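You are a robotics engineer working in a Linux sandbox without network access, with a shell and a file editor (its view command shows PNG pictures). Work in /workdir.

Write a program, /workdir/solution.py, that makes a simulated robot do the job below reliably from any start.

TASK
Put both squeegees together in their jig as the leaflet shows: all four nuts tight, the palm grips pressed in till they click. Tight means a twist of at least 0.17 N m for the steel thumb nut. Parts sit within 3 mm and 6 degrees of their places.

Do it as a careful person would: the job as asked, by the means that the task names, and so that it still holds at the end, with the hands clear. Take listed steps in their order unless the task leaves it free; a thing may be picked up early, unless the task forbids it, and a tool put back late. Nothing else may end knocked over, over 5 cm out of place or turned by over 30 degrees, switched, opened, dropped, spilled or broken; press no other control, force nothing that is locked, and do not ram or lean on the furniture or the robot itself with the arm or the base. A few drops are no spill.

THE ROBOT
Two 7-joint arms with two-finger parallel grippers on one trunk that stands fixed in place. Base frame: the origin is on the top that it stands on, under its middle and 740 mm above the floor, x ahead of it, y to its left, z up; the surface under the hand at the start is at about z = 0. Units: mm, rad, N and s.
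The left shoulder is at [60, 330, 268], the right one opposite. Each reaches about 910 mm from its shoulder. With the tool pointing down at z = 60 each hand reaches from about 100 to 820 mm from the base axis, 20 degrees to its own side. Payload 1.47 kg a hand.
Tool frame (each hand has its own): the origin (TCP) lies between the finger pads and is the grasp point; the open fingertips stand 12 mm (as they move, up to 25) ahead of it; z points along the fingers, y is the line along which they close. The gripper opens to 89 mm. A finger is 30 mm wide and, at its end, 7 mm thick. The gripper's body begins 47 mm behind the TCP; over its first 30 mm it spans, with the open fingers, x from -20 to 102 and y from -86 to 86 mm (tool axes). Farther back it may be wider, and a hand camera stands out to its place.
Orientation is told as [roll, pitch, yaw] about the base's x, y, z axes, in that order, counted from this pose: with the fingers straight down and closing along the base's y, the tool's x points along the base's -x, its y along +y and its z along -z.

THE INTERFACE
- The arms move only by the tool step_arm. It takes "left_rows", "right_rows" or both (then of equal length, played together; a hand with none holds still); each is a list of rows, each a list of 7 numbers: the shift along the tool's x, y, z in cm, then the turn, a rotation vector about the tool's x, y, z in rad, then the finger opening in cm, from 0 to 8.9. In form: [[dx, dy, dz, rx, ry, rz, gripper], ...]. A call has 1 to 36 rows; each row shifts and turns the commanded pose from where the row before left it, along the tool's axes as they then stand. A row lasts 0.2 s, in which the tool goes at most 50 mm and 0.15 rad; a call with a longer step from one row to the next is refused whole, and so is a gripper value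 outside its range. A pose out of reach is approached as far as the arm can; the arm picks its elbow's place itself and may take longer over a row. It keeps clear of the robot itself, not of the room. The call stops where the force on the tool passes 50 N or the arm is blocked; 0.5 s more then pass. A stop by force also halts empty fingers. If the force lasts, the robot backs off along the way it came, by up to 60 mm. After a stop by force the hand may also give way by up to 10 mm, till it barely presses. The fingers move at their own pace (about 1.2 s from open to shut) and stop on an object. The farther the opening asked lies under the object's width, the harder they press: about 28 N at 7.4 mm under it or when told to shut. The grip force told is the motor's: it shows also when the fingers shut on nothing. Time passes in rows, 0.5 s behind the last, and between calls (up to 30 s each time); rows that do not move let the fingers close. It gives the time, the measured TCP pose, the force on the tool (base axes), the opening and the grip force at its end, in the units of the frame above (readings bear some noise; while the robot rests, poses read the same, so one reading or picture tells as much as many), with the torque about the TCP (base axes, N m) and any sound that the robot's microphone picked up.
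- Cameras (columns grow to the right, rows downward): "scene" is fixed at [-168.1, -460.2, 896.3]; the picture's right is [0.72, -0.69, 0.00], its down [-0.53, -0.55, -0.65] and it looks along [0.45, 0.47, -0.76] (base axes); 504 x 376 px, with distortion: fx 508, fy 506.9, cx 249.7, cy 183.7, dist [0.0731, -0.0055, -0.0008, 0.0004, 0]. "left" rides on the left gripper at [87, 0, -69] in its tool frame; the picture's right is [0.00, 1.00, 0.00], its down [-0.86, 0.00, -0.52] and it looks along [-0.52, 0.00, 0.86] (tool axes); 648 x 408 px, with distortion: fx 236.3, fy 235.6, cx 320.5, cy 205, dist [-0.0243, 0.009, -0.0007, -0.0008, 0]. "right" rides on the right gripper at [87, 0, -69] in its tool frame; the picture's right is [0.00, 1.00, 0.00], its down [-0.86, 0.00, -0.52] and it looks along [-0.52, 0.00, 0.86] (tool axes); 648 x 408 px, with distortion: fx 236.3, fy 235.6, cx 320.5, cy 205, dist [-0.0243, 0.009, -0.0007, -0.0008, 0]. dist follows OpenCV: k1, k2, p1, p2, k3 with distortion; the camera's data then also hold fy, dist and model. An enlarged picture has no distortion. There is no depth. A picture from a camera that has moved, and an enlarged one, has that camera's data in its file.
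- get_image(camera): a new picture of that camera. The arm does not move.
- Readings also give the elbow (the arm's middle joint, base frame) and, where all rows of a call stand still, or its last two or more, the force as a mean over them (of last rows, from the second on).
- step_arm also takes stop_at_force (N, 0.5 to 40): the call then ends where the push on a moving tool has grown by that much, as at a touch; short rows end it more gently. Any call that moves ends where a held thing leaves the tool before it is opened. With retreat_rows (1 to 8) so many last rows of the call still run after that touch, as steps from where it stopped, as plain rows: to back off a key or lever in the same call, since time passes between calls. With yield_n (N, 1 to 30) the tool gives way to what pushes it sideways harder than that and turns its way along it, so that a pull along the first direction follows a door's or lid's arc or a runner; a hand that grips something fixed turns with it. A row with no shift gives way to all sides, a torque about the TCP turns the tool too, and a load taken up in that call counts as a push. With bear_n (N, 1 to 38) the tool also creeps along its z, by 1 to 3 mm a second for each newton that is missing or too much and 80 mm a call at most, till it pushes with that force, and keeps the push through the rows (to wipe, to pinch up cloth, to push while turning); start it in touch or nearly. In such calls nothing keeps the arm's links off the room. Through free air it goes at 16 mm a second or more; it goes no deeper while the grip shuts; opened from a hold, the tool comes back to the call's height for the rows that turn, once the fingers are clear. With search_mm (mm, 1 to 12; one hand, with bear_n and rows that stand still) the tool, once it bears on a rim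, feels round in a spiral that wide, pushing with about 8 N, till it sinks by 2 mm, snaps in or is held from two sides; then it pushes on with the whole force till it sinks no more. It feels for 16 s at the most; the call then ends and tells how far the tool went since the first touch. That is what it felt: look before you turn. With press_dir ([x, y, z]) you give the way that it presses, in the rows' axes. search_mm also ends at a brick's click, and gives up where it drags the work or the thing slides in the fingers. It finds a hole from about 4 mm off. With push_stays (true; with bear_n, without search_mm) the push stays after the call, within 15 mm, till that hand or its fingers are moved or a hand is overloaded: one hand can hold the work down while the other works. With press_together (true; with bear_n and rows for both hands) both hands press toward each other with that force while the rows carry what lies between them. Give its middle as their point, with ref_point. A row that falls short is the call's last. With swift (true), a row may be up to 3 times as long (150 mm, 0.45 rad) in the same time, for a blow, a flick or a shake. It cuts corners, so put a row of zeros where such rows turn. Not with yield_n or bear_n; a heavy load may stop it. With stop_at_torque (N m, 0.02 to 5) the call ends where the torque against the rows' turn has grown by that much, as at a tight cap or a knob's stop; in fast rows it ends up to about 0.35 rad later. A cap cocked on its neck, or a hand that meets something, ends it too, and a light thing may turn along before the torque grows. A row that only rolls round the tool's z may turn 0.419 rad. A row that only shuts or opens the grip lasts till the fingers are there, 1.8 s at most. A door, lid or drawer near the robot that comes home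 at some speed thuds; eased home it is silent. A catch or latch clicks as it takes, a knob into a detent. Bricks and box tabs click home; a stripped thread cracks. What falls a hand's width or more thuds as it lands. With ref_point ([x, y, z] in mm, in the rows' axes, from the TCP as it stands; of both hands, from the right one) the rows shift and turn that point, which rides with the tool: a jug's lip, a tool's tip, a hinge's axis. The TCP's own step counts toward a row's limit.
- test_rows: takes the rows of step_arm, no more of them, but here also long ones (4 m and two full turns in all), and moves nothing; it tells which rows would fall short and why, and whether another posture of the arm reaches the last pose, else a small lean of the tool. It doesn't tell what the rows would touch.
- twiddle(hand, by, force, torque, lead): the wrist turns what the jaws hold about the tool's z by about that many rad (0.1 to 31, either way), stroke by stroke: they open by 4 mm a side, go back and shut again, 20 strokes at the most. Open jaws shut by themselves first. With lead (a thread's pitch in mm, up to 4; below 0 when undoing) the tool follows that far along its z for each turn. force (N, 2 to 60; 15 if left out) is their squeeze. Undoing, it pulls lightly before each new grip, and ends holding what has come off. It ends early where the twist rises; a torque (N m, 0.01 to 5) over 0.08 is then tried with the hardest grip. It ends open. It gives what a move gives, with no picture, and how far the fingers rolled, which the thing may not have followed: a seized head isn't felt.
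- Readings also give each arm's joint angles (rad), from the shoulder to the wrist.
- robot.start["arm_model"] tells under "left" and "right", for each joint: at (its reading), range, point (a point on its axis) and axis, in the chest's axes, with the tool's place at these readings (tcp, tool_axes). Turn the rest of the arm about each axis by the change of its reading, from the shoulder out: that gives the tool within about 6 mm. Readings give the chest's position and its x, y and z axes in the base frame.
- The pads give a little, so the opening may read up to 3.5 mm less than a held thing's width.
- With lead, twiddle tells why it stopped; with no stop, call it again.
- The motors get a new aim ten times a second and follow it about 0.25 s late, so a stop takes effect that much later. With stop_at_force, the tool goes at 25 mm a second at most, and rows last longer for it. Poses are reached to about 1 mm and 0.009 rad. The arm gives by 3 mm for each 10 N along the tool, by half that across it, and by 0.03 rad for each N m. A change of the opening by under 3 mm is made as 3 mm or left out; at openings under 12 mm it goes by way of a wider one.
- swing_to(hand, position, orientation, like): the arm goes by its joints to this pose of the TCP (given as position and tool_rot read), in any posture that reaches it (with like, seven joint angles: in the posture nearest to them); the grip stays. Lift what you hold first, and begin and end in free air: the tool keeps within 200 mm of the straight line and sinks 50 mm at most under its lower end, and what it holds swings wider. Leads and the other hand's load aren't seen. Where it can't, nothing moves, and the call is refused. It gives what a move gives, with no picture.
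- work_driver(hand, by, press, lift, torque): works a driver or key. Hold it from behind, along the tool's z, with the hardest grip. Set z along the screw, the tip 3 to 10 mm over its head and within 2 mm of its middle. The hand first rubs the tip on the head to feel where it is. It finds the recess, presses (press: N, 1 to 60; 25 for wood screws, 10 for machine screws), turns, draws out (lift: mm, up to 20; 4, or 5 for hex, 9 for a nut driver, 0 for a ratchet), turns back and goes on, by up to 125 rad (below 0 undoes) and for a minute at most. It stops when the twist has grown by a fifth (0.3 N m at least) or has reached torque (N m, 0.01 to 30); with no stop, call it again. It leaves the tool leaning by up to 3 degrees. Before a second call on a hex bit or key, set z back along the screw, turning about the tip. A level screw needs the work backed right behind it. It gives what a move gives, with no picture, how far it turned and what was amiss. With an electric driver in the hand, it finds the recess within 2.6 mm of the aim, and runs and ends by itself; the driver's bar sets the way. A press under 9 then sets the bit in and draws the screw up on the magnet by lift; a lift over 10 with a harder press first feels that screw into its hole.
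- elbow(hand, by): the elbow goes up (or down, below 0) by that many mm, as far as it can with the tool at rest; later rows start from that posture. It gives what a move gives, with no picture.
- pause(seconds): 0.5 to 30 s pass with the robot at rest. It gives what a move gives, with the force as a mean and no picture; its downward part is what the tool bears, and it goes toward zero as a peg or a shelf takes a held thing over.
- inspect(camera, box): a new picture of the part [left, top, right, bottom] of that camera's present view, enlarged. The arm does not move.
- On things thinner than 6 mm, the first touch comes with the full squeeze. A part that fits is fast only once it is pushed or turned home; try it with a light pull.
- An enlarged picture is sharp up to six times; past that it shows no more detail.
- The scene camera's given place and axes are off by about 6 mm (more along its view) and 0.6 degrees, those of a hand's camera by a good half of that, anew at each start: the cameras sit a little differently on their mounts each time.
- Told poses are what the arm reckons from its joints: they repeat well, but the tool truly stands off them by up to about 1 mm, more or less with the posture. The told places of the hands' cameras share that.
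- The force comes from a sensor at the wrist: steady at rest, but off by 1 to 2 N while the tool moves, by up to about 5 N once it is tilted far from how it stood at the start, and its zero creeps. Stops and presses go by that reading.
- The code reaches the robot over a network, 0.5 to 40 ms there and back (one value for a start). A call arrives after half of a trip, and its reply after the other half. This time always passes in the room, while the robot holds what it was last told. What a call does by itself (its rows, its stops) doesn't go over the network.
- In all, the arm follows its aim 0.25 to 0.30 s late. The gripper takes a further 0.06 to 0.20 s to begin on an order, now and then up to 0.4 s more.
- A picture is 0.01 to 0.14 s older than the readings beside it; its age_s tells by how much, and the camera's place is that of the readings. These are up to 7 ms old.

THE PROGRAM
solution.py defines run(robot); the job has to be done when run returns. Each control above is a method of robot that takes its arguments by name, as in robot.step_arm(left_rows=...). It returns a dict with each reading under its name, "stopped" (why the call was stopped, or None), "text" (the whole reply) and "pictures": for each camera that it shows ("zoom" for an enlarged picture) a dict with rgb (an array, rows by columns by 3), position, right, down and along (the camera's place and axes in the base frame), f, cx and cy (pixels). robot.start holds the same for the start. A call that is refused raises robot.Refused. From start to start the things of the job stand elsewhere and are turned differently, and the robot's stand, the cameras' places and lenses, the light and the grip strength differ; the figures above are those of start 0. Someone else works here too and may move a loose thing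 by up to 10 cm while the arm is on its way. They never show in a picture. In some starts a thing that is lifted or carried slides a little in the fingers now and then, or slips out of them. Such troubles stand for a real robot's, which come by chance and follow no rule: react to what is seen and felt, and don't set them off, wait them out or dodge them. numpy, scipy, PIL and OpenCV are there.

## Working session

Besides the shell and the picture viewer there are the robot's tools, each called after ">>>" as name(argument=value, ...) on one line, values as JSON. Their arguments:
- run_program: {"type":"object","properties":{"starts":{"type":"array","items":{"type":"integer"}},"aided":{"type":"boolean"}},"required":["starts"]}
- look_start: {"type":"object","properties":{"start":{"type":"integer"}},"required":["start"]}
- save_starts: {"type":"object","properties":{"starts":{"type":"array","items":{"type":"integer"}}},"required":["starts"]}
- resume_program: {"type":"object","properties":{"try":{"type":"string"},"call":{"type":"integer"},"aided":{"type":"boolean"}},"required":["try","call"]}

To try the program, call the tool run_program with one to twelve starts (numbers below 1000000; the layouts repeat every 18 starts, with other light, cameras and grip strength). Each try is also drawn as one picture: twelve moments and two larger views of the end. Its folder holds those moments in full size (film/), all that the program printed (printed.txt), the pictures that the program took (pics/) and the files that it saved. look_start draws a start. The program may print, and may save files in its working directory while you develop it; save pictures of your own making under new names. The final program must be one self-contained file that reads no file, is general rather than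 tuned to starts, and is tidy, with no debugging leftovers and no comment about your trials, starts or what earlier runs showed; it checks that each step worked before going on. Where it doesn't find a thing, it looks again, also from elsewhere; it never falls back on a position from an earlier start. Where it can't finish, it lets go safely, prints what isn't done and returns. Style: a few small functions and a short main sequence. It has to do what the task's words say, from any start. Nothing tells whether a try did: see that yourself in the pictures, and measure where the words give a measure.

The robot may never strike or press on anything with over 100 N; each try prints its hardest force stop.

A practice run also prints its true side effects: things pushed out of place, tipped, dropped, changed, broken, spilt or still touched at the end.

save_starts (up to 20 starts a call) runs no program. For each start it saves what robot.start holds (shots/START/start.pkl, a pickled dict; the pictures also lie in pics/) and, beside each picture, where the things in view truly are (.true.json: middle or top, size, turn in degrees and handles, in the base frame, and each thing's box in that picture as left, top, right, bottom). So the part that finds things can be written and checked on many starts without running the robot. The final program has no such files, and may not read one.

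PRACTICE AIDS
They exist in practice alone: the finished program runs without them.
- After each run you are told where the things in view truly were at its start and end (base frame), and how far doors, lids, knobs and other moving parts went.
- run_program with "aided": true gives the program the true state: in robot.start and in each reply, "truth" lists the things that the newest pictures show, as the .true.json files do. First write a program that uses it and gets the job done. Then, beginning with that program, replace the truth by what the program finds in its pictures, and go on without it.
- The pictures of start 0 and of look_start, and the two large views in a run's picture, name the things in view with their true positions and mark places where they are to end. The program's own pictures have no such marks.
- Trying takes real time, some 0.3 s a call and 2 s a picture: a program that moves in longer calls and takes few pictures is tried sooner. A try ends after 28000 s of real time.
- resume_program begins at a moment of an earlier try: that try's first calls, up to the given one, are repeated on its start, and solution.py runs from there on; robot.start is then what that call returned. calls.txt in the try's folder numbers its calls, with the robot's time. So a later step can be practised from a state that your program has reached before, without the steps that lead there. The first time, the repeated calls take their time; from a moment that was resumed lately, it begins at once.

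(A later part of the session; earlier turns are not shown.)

```bash
cd /workdir && ls && cat mk.sh && wc -l src/* && cat src/a_geom.py src/b_vision.py
```

```text
base.py
col.py
dev.py
ds.py
errs007.pkl
geo2.py
geo3.py
geo4.py
geo5.py
geo_fit.py
hv.py
kin.py
m1.py
m2.py
m3.py
m4.py
mk.sh
mont.py
pics
runs
shots
show_truth.py
sol_017.py
solution.py
src
src_old1
src_old2
start0
t1.py
t_collect.py
t_log.py
t_mech.py
t_mech2.py
t_opt.py
t_r12.py
t_side.py
t_slip.py
t_util.py
tc.py
ti.py
tj.py
tk.py
tr.py
ts.py
v
#!/bin/sh
cd /workdir && cat src/a_geom.py src/b_vision.py src/b_models.py src/b_search.py src/c_arm.py src/d_cell.py src/e_plan.py src/f_main.py "$@" > solution.py && python -c "import solution"
   92 src/a_geom.py
  118 src/b_models.py
  127 src/b_search.py
  256 src/b_vision.py
  219 src/c_arm.py
  157 src/d_cell.py
  112 src/e_plan.py
  266 src/f_main.py
 1347 total
import itertools
from collections import defaultdict, namedtuple

import cv2
import numpy as np
from scipy.optimize import least_squares
from scipy.spatial.transform import Rotation

UP = np.array([0.0, 0.0, 1.0])
FINGERS_DOWN = np.diag([-1.0, 1.0, -1.0])


# ---------------------------------------------------------------- poses (4 x 4, mm)

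def spin(vector):
    return Rotation.from_rotvec(vector).as_matrix()


def turn_of(matrix):
    return Rotation.from_matrix(matrix[:3, :3]).as_rotvec()


def pose(at=(0, 0, 0), axes=None):
    frame = np.eye(4)
    frame[:3, 3] = at
    if axes is not None:
        frame[:3, :3] = axes
    return frame


def flat(at, yaw):
    return pose(at, spin(UP * yaw))


def inv(frame):
    return np.linalg.inv(frame)


def carry(frame, points):
    return np.asarray(points, float) @ frame[:3, :3].T + frame[:3, 3]


def shifted(frame, by):
    return pose(by) @ frame


def at_height(frame, z):
    return shifted(frame, UP * (z - frame[2, 3]))


def nudged(frame, step):
    """The frame shifted by step[:3] and turned about its own origin by step[3:]."""
    return pose(frame[:3, 3] + step[:3], spin(step[3:]) @ frame[:3, :3])


def pose_change(start, end):
    return np.r_[end[:3, 3] - start[:3, 3], turn_of(end @ inv(start))]


def path(poses, step, turn):
    """The poses, with so many between them that none is over step (mm) and turn (rad) from the last."""
    found = [poses[0]]
    for here, goal in zip(poses, poses[1:]):
        change = pose_change(here, goal)
        count = max(1, int(np.ceil(max(np.linalg.norm(change[:3]) / step, np.linalg.norm(change[3:]) / turn))))
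        found += [nudged(here, change * k / count) for k in range(1, count + 1)]
    return found


def unit(vectors):
    return vectors / np.maximum(np.linalg.norm(vectors, axis=-1, keepdims=True), 1e-9)


def wrap(angle):
    return (angle + np.pi) % (2 * np.pi) - np.pi


def slant_of(frame):
    """How far the frame's z leans from the vertical."""
    return np.arccos(np.clip(frame[2, 2], -1, 1))


def lean_and_yaw(axes):
    """Splits axes into a turn about the vertical, followed by a lean (a rotation vector)."""
    lean = unit(np.cross(UP, axes[:3, 2])) * slant_of(axes)
    level = spin(-lean) @ axes[:3, :3]
    return lean, np.arctan2(level[1, 0], level[0, 0])


def tool_pose(at, yaw, pitch=0.0):
    """Fingers down, camera looking towards yaw; a pitch above 0 raises the camera's side."""
    return pose(at, spin(UP * yaw) @ spin([0, pitch, 0]) @ FINGERS_DOWN)


# ---------------------------------------------------------------- shapes

class Shape:
    """Points along the edges of a thing, made up of boxes and upright cylinders."""

    def __init__(self):
        self.edges = np.zeros((0, 14))    # point, tangent, the two faces' normals, rounding, weight
        self.boxes = np.zeros((0, 2, 3))
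        self.drums = []

    def add(self, points, tangent, face_a, face_b, rounding=0.0, weight=1.0):
        columns = [np.broadcast_to(v, points.shape) for v in (points, tangent, face_a, face_b)]
        extra = np.broadcast_to([rounding, weight], (len(points), 2))
        self.edges = np.vstack([self.edges, np.hstack(columns + [extra])])
        return self

    def line(self, start, end, face_a, face_b, rounding=0.0, weight=1.0, pitch=3.0):
        start, end = np.array(start, float), np.array(end, float)
        length = np.linalg.norm(end - start)
        count = max(1, int(length / pitch))
        shares = (np.arange(count)[:, None] + 0.5) / count
        return self.add(start + shares * (end - start), (end - start) / length, face_a, face_b, rounding, weight)

    def box(self, low, high, rounding=0.0, weight=1.0, pitch=3.0, foot=0.5):
        self.boxes = np.vstack([self.boxes, [[np.add(low, 0.3 * rounding), np.subtract(high, 0.3 * rounding)]]])
        core = np.array([np.add(low, rounding), np.subtract(high, rounding)])
        for along, i, j in itertools.product(range(3), (0, 1), (0, 1)):
            a, b = [k for k in range(3) if k != along]
            ends = core.copy()
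            ends[:, a], ends[:, b] = core[i, a], core[j, b]
            faces = np.eye(3)[a] * (2 * i - 1), np.eye(3)[b] * (2 * j - 1)
            self.line(*ends, *faces, rounding, weight * (foot if faces[1][2] < 0 else 1), pitch)
        return self

    def ring(self, x, y, z, radius, facing=1, hollow=False, weight=1.0, count=16):
        angle = np.arange(count) * 2 * np.pi / count
        out = np.stack([np.cos(angle), np.sin(angle), 0 * angle], 1)
        side = UP * facing if hollow else out
        return self.add([x, y, z] + radius * out, np.cross(UP, out), UP * facing, side, 0, weight)

    def drum(self, x, y, low, high, radius, weight=1.0):
        self.drums.append((x, y, low, high, radius, weight))
        return self

    def seen_from(self, eye):
        """Points, tangents and weights of the edges that show from eye."""
        point, tangent, face_a, face_b = (self.edges[:, k:k + 3] for k in (0, 3, 6, 9))
        rounding, weight = self.edges[:, 12], self.edges[:, 13]
        ray = unit(eye - point)
        front_a, front_b = (ray * face_a).sum(1) > 0, (ray * face_b).sum(1) > 0
        shown = np.where(rounding > 0, front_a != front_b, front_a | front_b) & (weight > 0)
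        out = unit(np.cross(tangent, ray))
        out *= np.sign((out * (face_a + face_b)).sum(1))[:, None]
        found = [np.hstack([point + out * rounding[:, None], tangent, weight[:, None]])[shown]]
        for x, y, low, high, radius, weight in self.drums:
            side = unit(np.cross(UP, eye - [x, y, 0])) * radius
            found += [[[*([x, y, z] + sign * side), *UP, weight]]
                      for z in np.arange(low + 0.75, high, 1.5) for sign in (-1, 1)]
        found = np.vstack(found)
        found = found[~self.hides(found[:, :3], eye, -0.3)]
        return found[:, :3], found[:, 3:6], found[:, 6]

    def hides(self, points, eye, margin):
        """Which of the points lie behind or within this shape, grown by margin."""
        ray = eye - points
        ray = np.where(np.abs(ray) < 1e-9, 1e-9, ray)
        ends = (self.boxes[None] + [[-margin], [margin]] - points[:, None, None]) / ray[:, None, None]
        enter, leave = ends.min(2).max(2), ends.max(2).min(2)
        hidden = ((leave > np.maximum(enter, 0)) & (enter < 1)).any(1)
        for x, y, low, high, radius, _ in self.drums:
            ends = (np.array([low - margin, high + margin]) - points[:, 2:]) / ray[:, 2:]
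            enter, leave = np.maximum(ends.min(1), 0), ends.max(1)
            off = points[:, :2] - [x, y]
            nearest = np.clip(-(off * ray[:, :2]).sum(1) / (ray[:, :2] ** 2).sum(1), enter, leave)
            gap = np.linalg.norm(off + nearest[:, None] * ray[:, :2], axis=1)
            hidden |= (leave > enter) & (gap < radius + margin)
        return hidden

    def distance(self, points):
        """How far each of the points lies outside of this shape."""
        drums = [[(x - r, y - r, low), (x + r, y + r, high)] for x, y, low, high, r, _ in self.drums]
        low, high = np.array([*self.boxes, *drums]).transpose(1, 0, 2)
        outside = np.maximum(np.maximum(low - points[:, None], points[:, None] - high), 0)
        return np.linalg.norm(outside, axis=2).min(1)


def finger_shape(opening):
    shape, tip = Shape(), tip_reach(opening)
    for sign in (-1, 1):
        for depth, start, end in ((7.5, tip, -50), (17, tip - 18, -50), (34, tip - 42, -70)):
            near, far = sorted((sign * opening / 2, sign * (opening / 2 + depth)))
            shape.box((-15, near, end), (15, far, start), weight=0, pitch=99)
    return shape.box((-20, -86, -120), (36, 86, -44), weight=0, pitch=99)


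# ---------------------------------------------------------------- fitting shapes to pictures

def camera_frame(picture):
    axes = np.array([picture["right"], picture["down"], picture["along"]]).T
    return pose(picture["position"], Rotation.from_matrix(axes).as_matrix())


class View:
    """A picture, the pose of its camera, and the things (shape, pose) that block the sight."""

    def __init__(self, picture, camera, screens):
        self.rgb = picture["rgb"]
        self.f, self.middle = picture["f"], np.array([picture["cx"], picture["cy"]])
        self.camera, self.screens = camera, screens
        self.tones = cv2.GaussianBlur(self.rgb.astype(np.float32) + 20, (0, 0), 1.0)

    def project(self, points):
        local = carry(inv(self.camera), points)
        return local[..., :2] / np.maximum(local[..., 2:], 1) * self.f + self.middle

    def shows(self, points, others=()):
        pixel = self.project(points)
        shown = ((pixel > 3) & (pixel < np.array(self.rgb.shape[1::-1]) - 4)).all(1)
        for shape, frame in [*self.screens, *others]:
            shown &= ~shape.hides(carry(inv(frame), points), carry(inv(frame), self.camera[:3, 3]), 1.0)
        return shown

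    def sample(self, image, pixels):
        return cv2.remap(image, pixels.astype(np.float32), None, cv2.INTER_LINEAR, borderMode=cv2.BORDER_REPLICATE)


STEPS = 20


def edge_profiles(shape, frame, view, span, others):
    """For each shown edge point: its place, the direction across it, and how edge-like the
    picture is at offsets from -span to span (mm) in that direction."""
    eye = view.camera[:3, 3]
    points, tangents, weights = shape.seen_from(carry(inv(frame), eye))
    points, tangents = carry(frame, points), tangents @ frame[:3, :3].T
    across = np.cross(tangents, unit(points - eye))
    keep = view.shows(points, others) & (np.linalg.norm(across, axis=1) > 0.3)
    points, tangents, weights, across = points[keep], tangents[keep], weights[keep], unit(across[keep])
    if len(points) == 0:
        return points, across, weights, np.zeros((0, 2 * STEPS + 1))
    pixel = view.project(points)
    along, normal = view.project(points + tangents) - pixel, view.project(points + across) - pixel
    scale = np.linalg.norm(normal, axis=1)[:, None, None]
    centres = pixel[:, None] + np.linspace(-span, span, 2 * STEPS + 1)[:, None] * normal[:, None]
    half = normal[:, None] / scale * np.maximum(1.0, scale * span / STEPS * 0.7)
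    change = sum(view.sample(view.tones, centres + k * along[:, None] + half)
                 - view.sample(view.tones, centres + k * along[:, None] - half) for k in (-0.6, -0.2, 0.2, 0.6)) / 4
    change /= view.sample(view.tones, centres).mean(1, keepdims=True)
    grey = change.mean(2)
    strength = np.sqrt(grey ** 2 + 4 * ((change - grey[..., None]) ** 2).mean(2))
    return points, across, weights, strength


def gather(shape, frame, views, span, others):
    """Edge profiles of all views, with how each point moves across its edge as the pose changes."""
    found = [edge_profiles(shape, frame, view, span, others) for view in views]
    points, across, weights, strength = (np.concatenate(column) for column in zip(*found))
    slopes = np.hstack([across, np.cross(points - frame[:3, 3], across)])
    owner = np.concatenate([np.full(len(item[0]), k) for k, item in enumerate(found)])
    return points, slopes, weights, strength, owner


def crests(strength, span, width):
    """The offset of the edge that each point is drawn to, and how clear that edge is (0 to 1)."""
    offsets = np.linspace(-span, span, 2 * STEPS + 1)
    before, here, after = strength[:, :-2], strength[:, 1:-1], strength[:, 2:]
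    clear = clearness(strength)[:, 1:-1] * (here >= before) * (here > after)
    best = (clear * np.sqrt(here) / (1 + (offsets[1:-1] / width) ** 2)).argmax(1)
    before, here, after, clear = (v[np.arange(len(best)), best] for v in (before, here, after, clear))
    fine = 0.5 * (before - after) / np.minimum(before - 2 * here + after, -1e-9)
    return offsets[best + 1] + np.clip(fine, -1, 1) * span / STEPS, clear


def clearness(strength):
    floor = 0.012 + 2 * np.percentile(strength, 25)
    return strength ** 2 / (strength ** 2 + floor ** 2)


def slide(shape, frame, views, reach, moves, others):
    """The best of a grid of mixes of three moves, none of which shifts an edge by more than reach (mm)."""
    points, slopes, weights, strength, _ = gather(shape, frame, views, 2 * reach, others)
    if len(points) < 8:
        return frame
    moves = moves * np.minimum(1, reach / (np.abs(slopes @ moves).max(0) + 1e-9))
    grid = np.array(list(itertools.product(np.linspace(-1, 1, 13), repeat=3)))
    index = np.clip(np.rint(slopes @ moves @ grid.T / (2 * reach) * STEPS) + STEPS, 0, 2 * STEPS).astype(int)
    merit = clearness(strength) + np.sqrt(strength / np.maximum(strength.max(1, keepdims=True), 0.05))
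    total = weights @ np.take_along_axis(merit, index, 1) * (1 - 0.005 * (grid ** 2).sum(1))
    return nudged(frame, moves @ grid[total.argmax()])


def fit(shape, frame, views, reach, play, others=(), axes=np.eye(3)):
    """Fits a shape to the edges in the views, from a pose that is within reach (mm) of the true one.
    play is the doubt about that pose along and about the axes (mm, rad). Returns the pose and the
    share of its edges that were found."""
    prior, moves = frame, np.kron(np.eye(2), axes) * play
    loose = np.array(play) > [1, 1, 1, 0.04, 0.04, 0.04]
    searches = [free for free in ([0, 1, 5], [0, 1, 2], [2, 3, 4]) if loose[free].all()] or [[0, 2, 4]]
    while reach > 1.5:
        for free in searches:
            frame = slide(shape, frame, views, reach, 2 * moves[:, free], others)
        reach /= 2
    stiffness = inv(moves @ moves.T)
    pixel = np.mean([np.linalg.norm(frame[:3, 3] - view.camera[:3, 3]) / view.f for view in views])
    score = 0.0
    for width in (2.0, 1.5, 1.0, 0.7, 0.5, 0.4, 0.3, 0.3):
        width = max(width, 0.8 * pixel)
        points, slopes, weights, strength, _ = gather(shape, frame, views, 2 * width + 1, others)
        if len(points) < 8:
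            return frame, 0.0
        offset, clear = crests(strength, 2 * width + 1, width)
        trust = weights * clear / (1 + (offset / width) ** 2) ** 2 / (4 * width) ** 2
        pull = slopes.T @ (trust * offset) - stiffness @ pose_change(prior, frame)
        frame = nudged(frame, np.linalg.solve((slopes.T * trust) @ slopes + stiffness, pull))
        score = np.average(clear / (1 + (offset / (2 * width)) ** 4), weights=weights)
    return frame, score


def lying_play(height, tilt):
    """The play of a thing that lies somewhere, with this doubt about its height and its tilt."""
    return 30, 30, height, tilt, tilt, 0.2


def calibrate(shape, frame, views):
    """How the camera truly sits on its mount, from several views of one level box.
    Returns that error, the box's pose, and the share of its edges that the worst view shows."""
    corners, told = np.array(list(itertools.product(*shape.boxes[0].T))), [view.camera for view in views]
    fits = [fit(shape, frame, [view], 12, lying_play(6, 0.01))[0] for view in views]
    seen = [carry(inv(view.camera) @ found, corners) for view, found in zip(views, fits)]

    def unpack(x):
        return pose(x[:3], spin(x[3:6] / 100)), nudged(frame, np.r_[x[6:9], 0, 0, x[9] / 100])

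    def misses(x):
        error, place = unpack(x)
        return np.r_[np.ravel([carry(camera @ error, points) - carry(place, corners)
                               for camera, points in zip(told, seen)]), 2 * x[3:6], 0.2 * x[:3]]

    error, frame = unpack(least_squares(misses, np.zeros(10), loss="soft_l1").x)
    stiffness = 4 * np.diag(np.array([4, 4, 4, 0.012, 0.012, 0.012, *lying_play(30, 2e-5)]) ** -2)
    for width in (2, 1.5, 1, 0.7, 0.5, 0.4, 0.3, 0.3):
        for view, camera in zip(views, told):
            view.camera = camera @ error
        points, slopes, weights, strength, owner = gather(shape, frame, views, 2 * width + 1, ())
        offset, clear = crests(strength, 2 * width + 1, width)
        cameras, across = np.array([view.camera for view in views])[owner], slopes[:, :3]
        moves = across, np.cross(points - cameras[:, :3, 3], across)
        slopes = np.hstack([-np.einsum("ni,nij->nj", move, cameras[:, :3, :3]) for move in moves] + [slopes])
        trust = weights * clear / (1 + (offset / width) ** 2) ** 2
        pull = slopes.T @ (trust * offset) - stiffness @ np.r_[error[:3, 3], turn_of(error), np.zeros(6)]
        step = np.linalg.solve((slopes.T * trust) @ slopes + stiffness, pull)
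        error, frame = error @ pose(step[:3], spin(step[3:6])), nudged(frame, step[6:])
    found = np.bincount(owner, weights * clear / (1 + (offset / 0.8) ** 4)) / (np.bincount(owner, weights) + 1e-9)
    return error, frame, found.min()
```

```bash
cd /workdir && cat src/b_models.py src/b_search.py
```

```text
# ---------------------------------------------------------------- the things of the job
# Each thing's frame lies in the middle of its underside, x along it, y towards its back.

LENGTHS = {"short": 140, "long": 200}
POCKET_Y = {"short": -53.2, "long": 68.8}
JIG_TOP, LIP, BLOCK, RIM, STUD_TIP = 18.0, 7.0, 22.0, 25.8, 34.0
STUD_Y, SOCKET_Y = -23.5, 17.1
NUT_HEIGHT = 18.0
NUT_RIMS = (8.4, 0), (11.5, 6), (11.5, NUT_HEIGHT)      # radius and height of the collar's and the head's rims
NUT_SLANTS = 0.0, 1.1, np.pi / 2, np.pi                 # it rests on its collar, on two rims, on its side or its head


def stud_xs(length):
    return -0.3 * length, 0.3 * length


def holder_shape(length):
    shape = Shape().box((-length / 2, -7.5, 0), (length / 2, 37.5, BLOCK), rounding=3)
    shape.box((-length / 2, -37.5, 0), (length / 2, -4, LIP), rounding=1)
    shape.box((-43.5, SOCKET_Y - 16.5, BLOCK), (43.5, SOCKET_Y + 16.5, RIM), weight=0.6, foot=0.3)
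    mouth = [(40.4 * x, SOCKET_Y + 13.4 * y, RIM) for x, y in ((-1, -1), (1, -1), (1, 1), (-1, 1))]
    for k in range(4):
        shape.line(mouth[k - 1], mouth[k], UP, UP, weight=0.6)
    for x in stud_xs(length):
        shape.drum(x, STUD_Y, LIP, STUD_TIP - 1.5, 2.9, weight=0.6)
        shape.ring(x, STUD_Y, STUD_TIP, 2.0, hollow=True, weight=0.6, count=10)
    return shape


def plate_shape(length, width, height, hole_y):
    shape = Shape().box((-length / 2, -width / 2, 0), (length / 2, width / 2, height))
    for x in stud_xs(length):
        shape.ring(x, hole_y, height, 3.3, hollow=True, weight=2)
    return shape


def jig_shape():
    shape = Shape().box((-115, -125, 0), (115, 125, JIG_TOP), rounding=0.8, pitch=6, foot=0.2)
    for size, y in POCKET_Y.items():
        x = LENGTHS[size] / 2 + 0.75
        for front in (y - 43.5, y + 38.25):
            shape.box((-x - 5.25, front, JIG_TOP), (x + 5.25, front + 5.25, JIG_TOP + 5), weight=0.3, pitch=5, foot=1)
        for left in (-x - 5.25, x):     # only the end walls tell which way round the jig stands
            shape.box((left, y - 38.25, JIG_TOP), (left + 5.25, y + 38.25, JIG_TOP + 5), weight=1.5, pitch=4, foot=1)
    return shape


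def nut_shape():
    shape = Shape().drum(0, 0, 6, NUT_HEIGHT, 11.5).drum(0, 0, 0, 6, 8.4)
    for z, radius, facing, count in ((NUT_HEIGHT, 11.3, 1, 48), (6, 11.3, -1, 48), (0, 8.2, -1, 32)):
        shape.ring(0, 0, z, radius, facing, count=count, weight=1 if facing > 0 else 0.6)
    shape.ring(0, 0, NUT_HEIGHT, 3.3, hollow=True, weight=2, count=24)
    return shape.ring(0, 0, 0, 3.3, facing=-1, hollow=True, weight=2, count=24)


def leaflet_shape():
    """The room that the leaning leaflet takes up, with a margin."""
    shape = Shape()
    for z in range(0, 265, 30):
        shape.box((-225, 0.5 * z - 30, z), (225, 190, z + 40), weight=0, pitch=999)
    return shape


class Kind:
    """A kind of thing. hold is where the fingertips take it: y, height, and its width there.
    clear is the least share of its edges that pictures of it have to show."""

    def __init__(self, name, shape, size, colour, hold=None, reversible=False, clear=0.55):
        self.name, self.shape, self.size, self.colour = name, shape, np.array(size, float), colour
        self.hold, self.reversible, self.clear = hold, reversible, clear

    def middle(self, frame):
        return carry(frame, UP * self.size[2] / 2)

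    def corners(self, frame, margin=0.0):
        low = self.size * [-0.5, -0.5, 0] - margin
        return carry(frame, list(itertools.product(*zip(low, low + self.size + 2 * margin))))


class Thing:
    """Where a thing of some kind lies, or seems to lie. score tells how well the pictures bear that out."""

    def __init__(self, kind, frame, score=1.0):
        self.kind, self.frame, self.score = kind, frame, score

    def middle(self):
        return self.kind.middle(self.frame)

    def corners(self, margin=0.0):
        return self.kind.corners(self.frame, margin)

    def solid(self):
        return self.kind.shape, self.frame

    def covers(self, other):
        """Whether the other's middle lies within this one's outline."""
        off = (other.middle() - self.middle()) @ self.frame[:3, :3]
        return (np.abs(off) < self.kind.size / 2 + [4, 4, 25]).all()


LEFT_THERE = 2.0     # the score of a thing that a hand has left at its place

LEAFLET = Kind("leaflet", leaflet_shape(), (420, 30, 0), "grey")
JIG = Kind("jig", jig_shape(), (230, 250, 23), "blue", clear=0.45)
NUT = Kind("thumb nut", nut_shape(), (24, 24, NUT_HEIGHT), "grey", (0, 8.5, 23), clear=0.68)
PALM_GRIP = Kind("palm grip", Shape().box((-40, -13, 0), (40, 13, 16), rounding=1.2, pitch=2),
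                 (80, 26, 16), "grey", (0, 7.5, 26), reversible=True, clear=0.68)
HOLDERS = {size: Kind(f"{size} holder", holder_shape(length), (length, 75, STUD_TIP), "grey", (15, 8.5, 45))
           for size, length in LENGTHS.items()}
RUBBERS = {size: Kind(f"{colour} rubber", plate_shape(LENGTHS[size], 48, 9, 9), (LENGTHS[size], 48, 9), colour,
                      (0, 2.0, 48))
           for size, colour in (("short", "orange"), ("long", "green"))}
STRIPS = {size: Kind(f"{size} clamp strip", plate_shape(length, 26, 8, 0), (length, 26, 8), "grey", (0, 2.0, 26),
                     reversible=True)
          for size, length in LENGTHS.items()}
KINDS = [JIG, *HOLDERS.values(), *RUBBERS.values(), *STRIPS.values(), PALM_GRIP, NUT]


# ---------------------------------------------------------------- finding things by colour and outline

CELL = 2.0


def colour_maps(view):
    """How far each pixel is of each colour, told against the warm tone of the wood."""
    red, green, blue = np.log(cv2.GaussianBlur(view.rgb.astype(np.float32), (0, 0), 1.0) + 8).transpose(2, 0, 1)
    cool, leafy = blue - red, green - (red + blue) / 2
    woody = cool[(cool > -0.9) & (cool < 0) & (np.abs(leafy - 0.04) < 0.07)]
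    cool = cool - (np.percentile(woody, 20) + 0.03 if woody.size > 0.05 * cool.size else -0.45)
    above = lambda value, limit, soft=0.16: np.clip((value - limit) / soft + 0.5, 0, 1).astype(np.float32)
    return {"grey": above(cool, 0.2) * above(-cool, -0.75) * above(-leafy, -0.25),
            "blue": above(cool, 0.72),
            "green": above(leafy, 0.33) * above(cool, 0.0),
            "orange": above(-cool, 0.28) * above(leafy, 0.04, 0.05)}


def plan_view(views, middle, radius, height):
    """The colour maps as seen from above, on a square grid at this height, averaged over the views."""
    ticks = np.arange(-radius, radius + 1, CELL)
    points = np.stack([*np.meshgrid(middle[0] + ticks, middle[1] + ticks), np.full((len(ticks),) * 2, height)], -1)
    coarse = points[::4, ::4]
    count = np.full(points.shape[:2], 0.01, np.float32)
    sums = defaultdict(lambda: np.full_like(count, 0.0035))
    for view in views:
        shown = view.shows(coarse.reshape(-1, 3)).reshape(coarse.shape[:2])
        shown = np.kron(shown, np.ones((4, 4), bool))[:len(ticks), :len(ticks)]
        pixels = view.project(points)
        count += shown
        for name, image in colour_maps(view).items():
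            sums[name] += shown * view.sample(image, pixels)
    maps = defaultdict(lambda: np.zeros_like(count), {name: image / count for name, image in sums.items()})
    maps["blue"] = cv2.morphologyEx(maps["blue"], cv2.MORPH_CLOSE, np.ones((9, 9)))     # over the pockets' walls
    return maps


def outline_match(image, length, width, open_back):
    """For each cell: how well a filled rectangle that lies along the rows there stands out."""
    def mean(dx, dy, size_x, size_y):
        blurred = cv2.blur(image, (int(size_x / CELL) | 1, int(size_y / CELL) | 1))
        return np.roll(blurred, (-round(dy / CELL), -round(dx / CELL)), (0, 1))
    ends = [mean(s * (length / 2 - 5), 0, 6, width - 6) for s in (-1, 1)]
    inside = (mean(0, 0, length - 4, width - 4) + np.minimum(*ends)) / 2
    around = [mean(s * (length / 2 + 8), 0, 8, width) for s in (-1, 1)]
    around += [mean(0, s * (width / 2 + 8), length, 8) for s in ((-1,) if open_back else (-1, 1))]
    return inside - 0.6 * np.mean(around, 0) - 0.4 * np.max(around, 0)


def search(views, kinds, middle, radius, height=20.0):
    """Things of these kinds that seem to lie around middle, the likeliest first."""
    maps = plan_view(views, middle, radius, height)
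    found = []
    for kind in kinds:
        image = maps[kind.colour]
        length, width = (20, 20) if kind is NUT else kind.size[:2]
        centre, size = (len(image) - 1) / 2, image.shape
        best, yaws = np.zeros(size, np.float32), np.zeros(size)
        for degrees in np.arange(*((-130, -50) if kind is LEAFLET else (0, 180)), 900 / length):
            turn = cv2.getRotationMatrix2D((centre, centre), degrees, 1)
            match = outline_match(cv2.warpAffine(image, turn, size), length, width, kind is LEAFLET)
            match = cv2.warpAffine(match, turn, size, flags=cv2.WARP_INVERSE_MAP | cv2.INTER_LINEAR)
            yaws[match > best] = np.radians(degrees)
            best = np.maximum(best, match)
        while best.max() > 0.35:
            row, column = np.unravel_index(best.argmax(), size)
            at = [*(middle[:2] + (np.array([column, row]) - centre) * CELL), height - min(0.7 * kind.size[2], 13)]
            found.append(Thing(kind, flat(at, yaws[row, column]), float(best.max())))
            cv2.circle(best, (int(column), int(row)), int(max(width, length / 2) / CELL), 0, -1)
    return sorted(found, key=lambda thing: -thing.score)


def postures(kind, rough):
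    """The ways in which a thing that shows at this rough pose may lie."""
    if kind is NUT:
        turns = [spin(UP * k * np.pi / 5) @ spin([0, slant, 0])
                 for slant in NUT_SLANTS for k in range(10 if np.sin(slant) > 0.1 else 1)]
        return [pose(NUT.middle(rough), axes) @ pose(-UP * NUT_HEIGHT / 2) for axes in turns]
    if kind is PALM_GRIP:
        tilts = (0, 0, 0), (0, -0.2, 0), (0, 0.2, 0), (-0.35, 0, 0), (0.35, 0, 0)
        return [rough @ pose(UP * 8, spin(tilt)) @ pose(-UP * 8) for tilt in tilts]
    count = 4 if kind is JIG else 1 if kind.reversible else 2
    return [rough @ flat([0, 0, 0], 2 * np.pi * k / count) for k in range(count)]


def levelled(kind, frame):
    """The pose without the tilts that are too slight to be told from pictures. A nut's y is made level."""
    if kind is NUT:
        slant = next((rest for rest in NUT_SLANTS if abs(slant_of(frame) - rest) < 0.15), slant_of(frame))
        yaw, lean = np.arctan2(frame[1, 2], frame[0, 2]), [0, slant, 0]
    else:
        lean, yaw = lean_and_yaw(frame)
        lean = lean @ spin(UP * yaw)
        lean *= np.abs(lean) * kind.size[[1, 0, 2]] / 2 > 1.5
    return pose(kind.middle(frame), spin(UP * yaw) @ spin(lean)) @ pose(-UP * kind.size[2] / 2)


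def identify(kind, rough, views, others):
    """The exact pose of a thing near this rough one, and how well it fits the views."""
    tries = [fit(kind.shape, guess, views, 7, lying_play(7, 0.1), others) for guess in postures(kind, rough)]
    tries = sorted(tries, key=lambda found: -found[1])[:3]
    tries = [fit(kind.shape, frame, views, 2, lying_play(4, 0.1), others) for frame, _ in tries]
    frame, score = max(tries, key=lambda found: found[1])
    points = carry(frame, kind.shape.edges[:, :3])
    open_share = np.mean([view.shows(points, others).mean() for view in views])
    return Thing(kind, levelled(kind, frame), score * min(1, open_share / 0.35))


def search_near(guess, views, doubt, height=20.0):
    """What the colours show of this kind of thing within doubt (mm) of the guess, the likeliest first."""
    middle = guess.middle()
    found = search(views, [guess.kind], middle, doubt + np.hypot(*guess.kind.size[:2]) / 2 + 20, height)
    return [thing for thing in found if np.linalg.norm(thing.middle()[:2] - middle[:2]) < doubt]


def recognise(guess, views, doubt, others):
    """The thing that two close views show near the guess, by its colour and its edges, or None."""
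    kind, found = guess.kind, []
    roughs = (rough for height in (20, 12, 30, 42, 54) for rough in search_near(guess, views, doubt, height)[:1]
              if rough.score > 0.62 or kind is JIG)
    for rough in itertools.chain(roughs, [guess] * (guess.score == LEFT_THERE)):
        found.append(identify(kind, rough.frame, views, others))
        if found[-1].score > kind.clear + 0.1:
            break
    return max((thing for thing in found if thing.score > kind.clear), key=lambda thing: thing.score, default=None)
```

```bash
cd /workdir && cat src/c_arm.py src/d_cell.py
```

```text
# ---------------------------------------------------------------- arms

WRIST = -247.0          # where the wrist bends, along the tool's z
TRAVEL_HEIGHT = 108.0   # of the TCP: the hand and its load pass over all parts


class Trouble(Exception):
    """A step did not work out."""


def tip_reach(opening):
    """How far the fingertips stand ahead of the TCP."""
    return np.sqrt(55.0 ** 2 - (opening / 2 - 9) ** 2) - 29.8


def raised(tool):
    return at_height(tool, max(tool[2, 3], TRAVEL_HEIGHT))


def hand_balls(opening):
    """Balls (x, y, z, radius) that stand for the fingers, the hand, its camera and the wrist."""
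    tip, half = tip_reach(opening), opening / 2
    finger = [(x, half + y, tip - z, 0) for x in (-15, -5, 5, 15) for y in (1, 7) for z in (0, 10)]
    finger += [(0, half + 6, tip - 32, 14), (0, half + 32, -48, 22)]
    hand = [(0, 0, -95, 56), (55, 0, -95, 26), (90, 0, -85, 26), (0, 0, -170, 45), (0, 0, WRIST, 124)]
    return np.array([*finger, *np.multiply(finger, [1, -1, 1, 1]), *hand])


class Arm:
    """One arm. aim is its commanded pose, tool the measured one, load the thing that it holds,
    in the tool's frame."""

    def __init__(self, robot, side):
        self.robot, self.side = robot, side
        self.sign = 1 if side == "left" else -1
        self.shoulder = np.array(robot.start["arm_model"][side]["point"][0][:2])
        self.clicks = 0
        self.read(robot.start)
        self.aim, self.opening, self.load = self.tool, 89.0, None
        self.lens = robot.start["pictures"][side]
        self.mount = inv(self.tool) @ camera_frame(self.lens)
        self.rest = tool_pose([220, self.sign * 600, 330], np.pi)

    def read(self, reply):
        axes = Rotation.from_euler("xyz", reply[f"{self.side}_tool_rot"]).as_matrix() @ FINGERS_DOWN
        self.tool = pose(reply[f"{self.side}_position"], axes)
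        self.width = reply[f"{self.side}_width"]
        self.joints = reply[f"{self.side}_joint angles"]
        sounds = reply.get("text", "").partition("heard")[2].partition("\n")[0]
        self.clicks += "snap" in sounds or "click" in sounds
        return reply

    def rows(self, poses, step, turn):
        """The rows that lead from the present aim through the poses."""
        poses = path([self.aim, *poses], step, turn)
        steps = [inv(here) @ goal for here, goal in zip(poses, poses[1:])]
        return [np.r_[step[:3, 3] / 10, turn_of(step), self.opening / 10].tolist() for step in steps]

    def still(self, count=1):
        return [[0.0] * 6 + [self.opening / 10]] * count

    def send(self, rows, **options):
        """Plays the rows, and tells why they were stopped, if they were."""
        stopped = self.read(self.robot.step_arm(**{f"{self.side}_rows": rows}, **options))["stopped"]
        if self.load and not self.holds(self.load.kind):
            self.aim = self.tool
            raise Trouble(f"the {self.load.kind.name} slipped out of the fingers")
        return stopped

    def holds(self, kind):
        return abs(self.width - kind.hold[2]) < 4

    def move(self, *poses):
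        """Goes through the poses in free air. Once at rest, the reading corrects the known aim."""
        rows = self.rows(poses, 45, 0.14) + self.still(3)
        for first in range(0, len(rows), 36):
            stopped = self.send(rows[first:first + 36])
            if stopped:
                self.aim = self.tool
                raise Trouble(f"the {self.side} arm was stopped: {stopped}")
        miss = pose_change(poses[-1], self.tool)
        far_off = np.linalg.norm(miss[:3]) > 2 or np.linalg.norm(miss[3:]) > 0.015
        self.aim = nudged(poses[-1], miss * (1 if far_off else np.repeat([0.7, 0.5], 3)))

    def home_in(self, goal):
        """Goes to goal as exactly as the joints allow."""
        for _ in range(4):
            self.move(goal)
            miss = pose_change(goal, self.tool)
            if np.linalg.norm(miss[:2]) < 0.4 and abs(miss[5]) < 0.006:
                return
        if np.linalg.norm(miss[:3]) > 2.5:
            raise Trouble(f"the {self.side} arm falls short of its goal")

    def lower_to(self, height, step=2.0):
        """Goes straight down to this height, or till it touches. Tells whether it touched."""
        goal = at_height(self.aim, height)
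        rows = self.rows([goal], max(step, (self.aim[2, 3] - height) / 32), 1)
        touched = bool(self.send(rows + self.still(2), stop_at_force=5))
        self.aim = at_height(goal, self.tool[2, 3]) if touched else goal
        return touched

    def rise(self):
        if self.aim[2, 3] < TRAVEL_HEIGHT - 3:
            self.move(raised(self.aim))

    def press(self, force, seconds, **options):
        """Bears straight down. Returns the robot's report of how that ended."""
        stopped = self.send(self.still(int(seconds * 5)), bear_n=force, press_dir=(-self.aim[2, :3]).tolist(), **options)
        self.aim = pose(self.tool[:3, 3], self.aim[:3, :3])
        return stopped or ""

    def twist(self, by, torque):
        """Screws on what stands between the fingers. Returns the robot's report of why it stopped."""
        stopped = self.read(self.robot.twiddle(hand=self.side, by=by, lead=1.0, torque=torque))["stopped"]
        self.aim, self.opening = self.tool, self.width
        return stopped or ""

    def grip(self, opening):
        if opening != self.opening:
            self.opening = float(opening)
            self.send(self.still())

    def let_go(self, thing):
        """Opens the fingers, and notes where the thing that they held is left."""
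        thing.frame, thing.score, self.load = self.tool @ self.load.frame, LEFT_THERE, None
        self.grip(thing.kind.hold[2] + 7)

    def yaw(self):
        return lean_and_yaw(self.aim[:3, :3] @ FINGERS_DOWN)[1]

    def bearing(self, point):
        x, y = point[:2] - self.shoulder
        return np.arctan2(y, x)

    def outward(self, tool):
        """The yaw at which the camera is on the far side of the hand, when it stands at this pose."""
        return self.bearing(carry(tool, [0, 0, -150])) + np.pi

    def wrist_turn(self, tool):
        """About the angle of the last joint at this pose."""
        return wrap(lean_and_yaw(tool[:3, :3] @ FINGERS_DOWN)[1] - self.outward(tool))

    def effort(self, tool):
        """How awkward this pose is for the arm: infinite where it is surely out of reach."""
        radius = np.linalg.norm(carry(tool, [0, 0, WRIST])[:2] - self.shoulder)
        return ((radius - 410) / 210) ** 4 + (self.wrist_turn(tool) / 2) ** 2 if 165 < radius < 725 else np.inf

    def easy_pose(self, goal):
        """A pose on the way to goal at which all joints are far from their limits."""
        bearing = self.bearing(goal[:3, 3])
        at = self.shoulder + 340 * np.array([np.cos(bearing), np.sin(bearing)])
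        return tool_pose([*at, TRAVEL_HEIGHT], bearing + np.pi)

    def routes(self, start, goal):
        """Ways from start to goal that skirt the arm's own base and keep the wrist in its range:
        first straight ones, then some that stay near the robot."""
        joint, turn = self.sign * self.joints[6], self.wrist_turn(goal)
        turns = [turn] + [turn - np.sign(turn) * 2 * np.pi] * int(abs(turn) > 2.4)
        leans = [lean_and_yaw(frame[:3, :3] @ FINGERS_DOWN)[0] for frame in (start, goal)]
        radii = [np.linalg.norm(frame[:2, 3] - self.shoulder) for frame in (start, goal)]
        for farthest, turn in itertools.product((np.inf, 340), turns):
            yaws = self.outward(start) + joint + wrap(self.wrist_turn(start) - joint), self.outward(goal) + turn
            count = int(max(np.linalg.norm(goal[:3, 3] - start[:3, 3]) / 130, abs(yaws[1] - yaws[0]) / 0.8)) + 1
            poses = []
            for share in np.arange(1, count) / count:
                mix = lambda a, b: a + (b - a) * share
                at = np.minimum(mix(start[:3, 3], goal[:3, 3]), [farthest, np.inf, np.inf])
                out = at[:2] - self.shoulder
                at[:2] = self.shoulder + unit(out) * max(np.linalg.norm(out), min(260, mix(*radii) + 60))
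                poses.append(pose(at, spin(mix(*leans)) @ spin(UP * mix(*yaws)) @ FINGERS_DOWN))
            yield [start, *poses, goal]

    def reaches(self, poses):
        try:
            reply = self.robot.test_rows(**{f"{self.side}_rows": self.rows(poses, 1000, 1.5)})
        except self.robot.Refused:
            return False
        return "fall short" not in reply["text"]

    def balls(self):
        """Balls that stand for the hand and what it holds, in the tool's frame."""
        if not self.load:
            return hand_balls(self.width)
        return np.vstack([hand_balls(self.width), np.c_[self.load.corners(), np.zeros(8)]])

    def stance(self, point, distance, turn, pitch):
        """The pose from which the camera sees the point at this distance, clear of the fingers."""
        tool = tool_pose([0, 0, 0], self.bearing(point) + np.pi + turn, pitch)
        sight = self.mount[:3, 3] + distance * np.array([-np.sin(0.3), 0, np.cos(0.3)])
        return shifted(tool, point - carry(tool, sight))

    def view(self, points=None):
        """An enlarged picture from the hand's camera that takes in these points."""
        whole = np.array(self.lens["rgb"].shape[1::-1])
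        middle, share = whole * [0.5, 0.33], 0.33
        if points is not None:
            local = carry(inv(self.tool @ self.mount), points)
            pixels = local[:, :2] / np.maximum(local[:, 2:], 1) * self.lens["f"] + [self.lens["cx"], self.lens["cy"]]
            low, high = np.clip([pixels.min(0), pixels.max(0)], 0, whole)
            middle, share = (low + high) / 2, max(((high - low) / whole).max() / 2, 1 / 12)
        middle = np.clip(middle, share * whole, (1 - share) * whole)
        box = np.rint([*(middle - share * whole), *(middle + share * whole)]).astype(int).tolist()
        picture = self.robot.inspect(camera=self.side, box=box)["pictures"]["zoom"]
        view = View(picture, self.tool @ self.mount, [(finger_shape(self.width), self.tool)])
        if self.load:
            self.watch_load(view)
            view.screens.append((self.load.kind.shape, self.tool @ self.load.frame))
        return view

    def watch_load(self, view):
        """Finds in the view how the load sits between the fingers, in which it may have slid."""
        shape, frame, axes = self.load.kind.shape, self.tool @ self.load.frame, self.tool[:3, :3]
        kept = fit(shape, frame, [view], 2, (2, 1.0, 0.5, 0.001, 0.004, 0.004), axes=axes)
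        slid = fit(shape, frame, [view], 8, (6, 1.0, 4, 0.001, 0.15, 0.004), axes=axes)
        frame, self.load.score = slid if slid[1] > kept[1] + 0.05 else kept
        self.load.frame = inv(self.tool) @ frame


# ---------------------------------------------------------------- the two arms and what they know of the table

def gap(balls, tool, things):
    """The least distance between the balls of a hand at this pose and the things."""
    middles = carry(tool, balls[:, :3])
    return min([(thing.kind.shape.distance(carry(inv(thing.frame), middles)) - balls[:, 3]).min()
                for thing in things], default=np.inf)


class Cell:
    def __init__(self, robot):
        self.arms = [Arm(robot, "left"), Arm(robot, "right")]
        self.busy = None       # the arm that is not at rest
        self.guesses = []      # where loose things seem to lie
        self.leaflet = []
        self.assembly = []     # the jig, then the parts that are in their places
        self.clearings = []    # where the rubbers lay: free room once they are fitted
        self.bad_grasps = []   # poses of the tool that did not work out
        self.surveys = 0

    def solids(self):
        return [thing.solid() for thing in self.assembly]

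    def use(self, arm):
        """Sends the other arm out of the way."""
        if self.busy and self.busy is not arm:
            self.go(self.busy, self.busy.rest)
        self.busy = arm

    def way(self, arm, goal, then=()):
        """A clear way to goal, from which the poses in 'then' are in reach as well, or None."""
        self.use(arm)
        least = min(0, gap(arm.balls(), arm.aim, self.leaflet) - 1)
        for way in arm.routes(raised(arm.aim), raised(goal)):
            poses = [*way, goal, *then]
            if all(gap(arm.balls(), tool, self.leaflet) > least for tool in path(poses, 30, 0.2)) and arm.reaches(poses):
                return [*way, goal]
        return None

    def visit(self, arm, goal, then=()):
        """Goes to goal if there is a way. Tells whether there was."""
        way = arm.effort(goal) < np.inf and self.way(arm, goal, then)
        if way:
            arm.move(*way)
        return bool(way)

    def go(self, arm, goal):
        """Goes to goal, if need be by way of an easy pose."""
        if not (self.visit(arm, goal) or self.visit(arm, arm.easy_pose(goal)) and self.visit(arm, goal)):
            raise Trouble(f"the {arm.side} arm finds no clear way")

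    def get_ready(self):
        """Looks over the table, and measures how the hands' cameras sit on their mounts."""
        for arm in self.arms:
            arm.move(at_height(arm.aim, 340))
        for arm in self.arms:
            self.go(arm, arm.rest)
        waiting = self.arms
        while waiting:
            if self.surveys > 4:
                raise Trouble("the jig, the leaflet or the rubbers are not to be seen")
            self.survey()
            waiting = [arm for arm in waiting if not (self.leaflet and self.calibrate(arm))]
        self.survey()
        self.clearings = [guess.frame[:3, 3] for guess in self.rubbers()]

    def survey(self):
        """Looks over the table, each time from other places, for where things seem to lie around the jig."""
        x, y = ((250, 0), (250, 0), (330, 70), (290, -70))[self.surveys % 4]
        self.surveys += 1
        views = [arm.view() for arm, side, pitch in itertools.product(self.arms, (570, 130), (0, 0.55))
                 if self.visit(arm, tool_pose([x, arm.sign * (side + y), 330], np.pi, pitch))]
        found = search(views, KINDS, np.array([300, 0]), 900)
        for jig in (self.assembly + [thing for thing in found if thing.kind is JIG])[:1]:
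            middle = jig.middle()
            self.guesses = [thing for thing in found
                            if 20 < thing.middle()[0] < 680 and abs(thing.middle()[1] - middle[1]) < 560]
            self.leaflet = [thing for thing in search(views, [LEAFLET], middle + [250, 0, 0], 450, 0)
                            if thing.middle()[0] > middle[0] + 120 and abs(thing.middle()[1] - middle[1]) < 150
                            ][:1] or self.leaflet
        for thing in self.assembly:
            self.explain(thing)

    def explain(self, thing):
        """Forgets the guesses that were this thing, or a part of it."""
        self.guesses = [guess for guess in self.guesses if guess.kind.colour != thing.kind.colour
                        or not (thing.covers(guess) or guess.covers(thing))]

    def likeliest(self, kind):
        return sorted((guess for guess in self.guesses if guess.kind is kind), key=lambda guess: -guess.score)

    def rubbers(self):
        return [guess for kind in RUBBERS.values() for guess in self.likeliest(kind)[:1]]

    def calibrate(self, arm):
        """Looks at a rubber from all round. Tells whether that gave the place of the arm's camera."""
        for guess in sorted(self.rubbers(), key=lambda thing: arm.effort(arm.stance(thing.middle(), 200, 0, 0))):
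            stances = [arm.stance(guess.middle(), *how) for how in (
                (200, -2.3, 0), (230, -1.5, 0.45), (200, -0.4, -0.3), (260, 0.4, 0), (220, 1.5, 0.45), (220, 2.3, -0.3))]
            views = [arm.view(guess.corners(25)) for tool in stances if self.visit(arm, tool)]
            for rough in search_near(guess, views, 25)[:1] if len(views) > 3 else []:
                error, _, score = calibrate(Shape().box(*rough.kind.shape.boxes[0]), rough.frame, views)
                if score > 0.33:
                    arm.mount = arm.mount @ error
                    return True
        return False

    def look(self, thing, doubt):
        """Two views, from either side, of a thing and of doubt (mm) around it."""
        distance = max(190, 1.15 * np.hypot(*thing.kind.size[:2]), 2.5 * doubt)
        stances = [(arm, arm.stance(thing.middle(), distance, turn, pitch), -4 * pitch + 0.5 * (arm is not self.busy))
                   for arm in self.arms for turn in (0, -0.8, 0.8, -1.6, 1.6) for pitch in (0, -0.3, -0.55)]
        for arm, tool, _ in sorted(stances, key=lambda stance: stance[0].effort(stance[1]) + stance[2]):
            sides = [raised(tool @ pose([0, y, 0])) for y in (-50, 50)]
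            if self.visit(arm, sides[0], sides[1:]):
                first = arm.view(thing.corners(doubt + 5))
                arm.move(sides[1])
                return [first, arm.view(thing.corners(doubt + 5))]
        return []

    def examine(self, guess, others):
        views = self.look(guess, 22)
        return recognise(guess, views, 22, others) if views else None

    def locate(self, guess, others):
        """The thing that was guessed at, where it seemed to lie or some way from there, or None."""
        thing = self.examine(guess, others)
        if thing is None and guess.score > 0.7:
            near = [rough for rough in search_near(guess, self.look(guess, 130), 130)
                    if not any(part.covers(rough) for part in self.assembly[1:] if part.kind.colour == rough.kind.colour)]
            thing = next(filter(None, (self.examine(rough, others) for rough in near[:2])), None)
        return thing

    def find(self, kind):
        """A loose thing of this kind, seen from close by."""
        for attempt in range(4):
            if attempt:
                self.survey()
            for guess in self.likeliest(kind)[:4]:
                if guess.score > 0.6 - 0.1 * attempt:
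                    self.guesses.remove(guess)
                    thing = self.locate(guess, self.solids())
                    if thing:
                        self.explain(thing)
                        return thing
        raise Trouble(f"no {kind.name} is to be seen")

    def follow_jig(self):
        """Looks for the jig again and, if it was moved, moves what is known of its parts along."""
        jig = self.assembly[0]
        found = self.locate(Thing(JIG, jig.frame, LEFT_THERE), self.solids()[1:])
        if found and np.abs(found.corners() - jig.corners()).max() > 4:
            change = found.frame @ inv(jig.frame)
            for thing in self.assembly:
                thing.frame = change @ thing.frame
```

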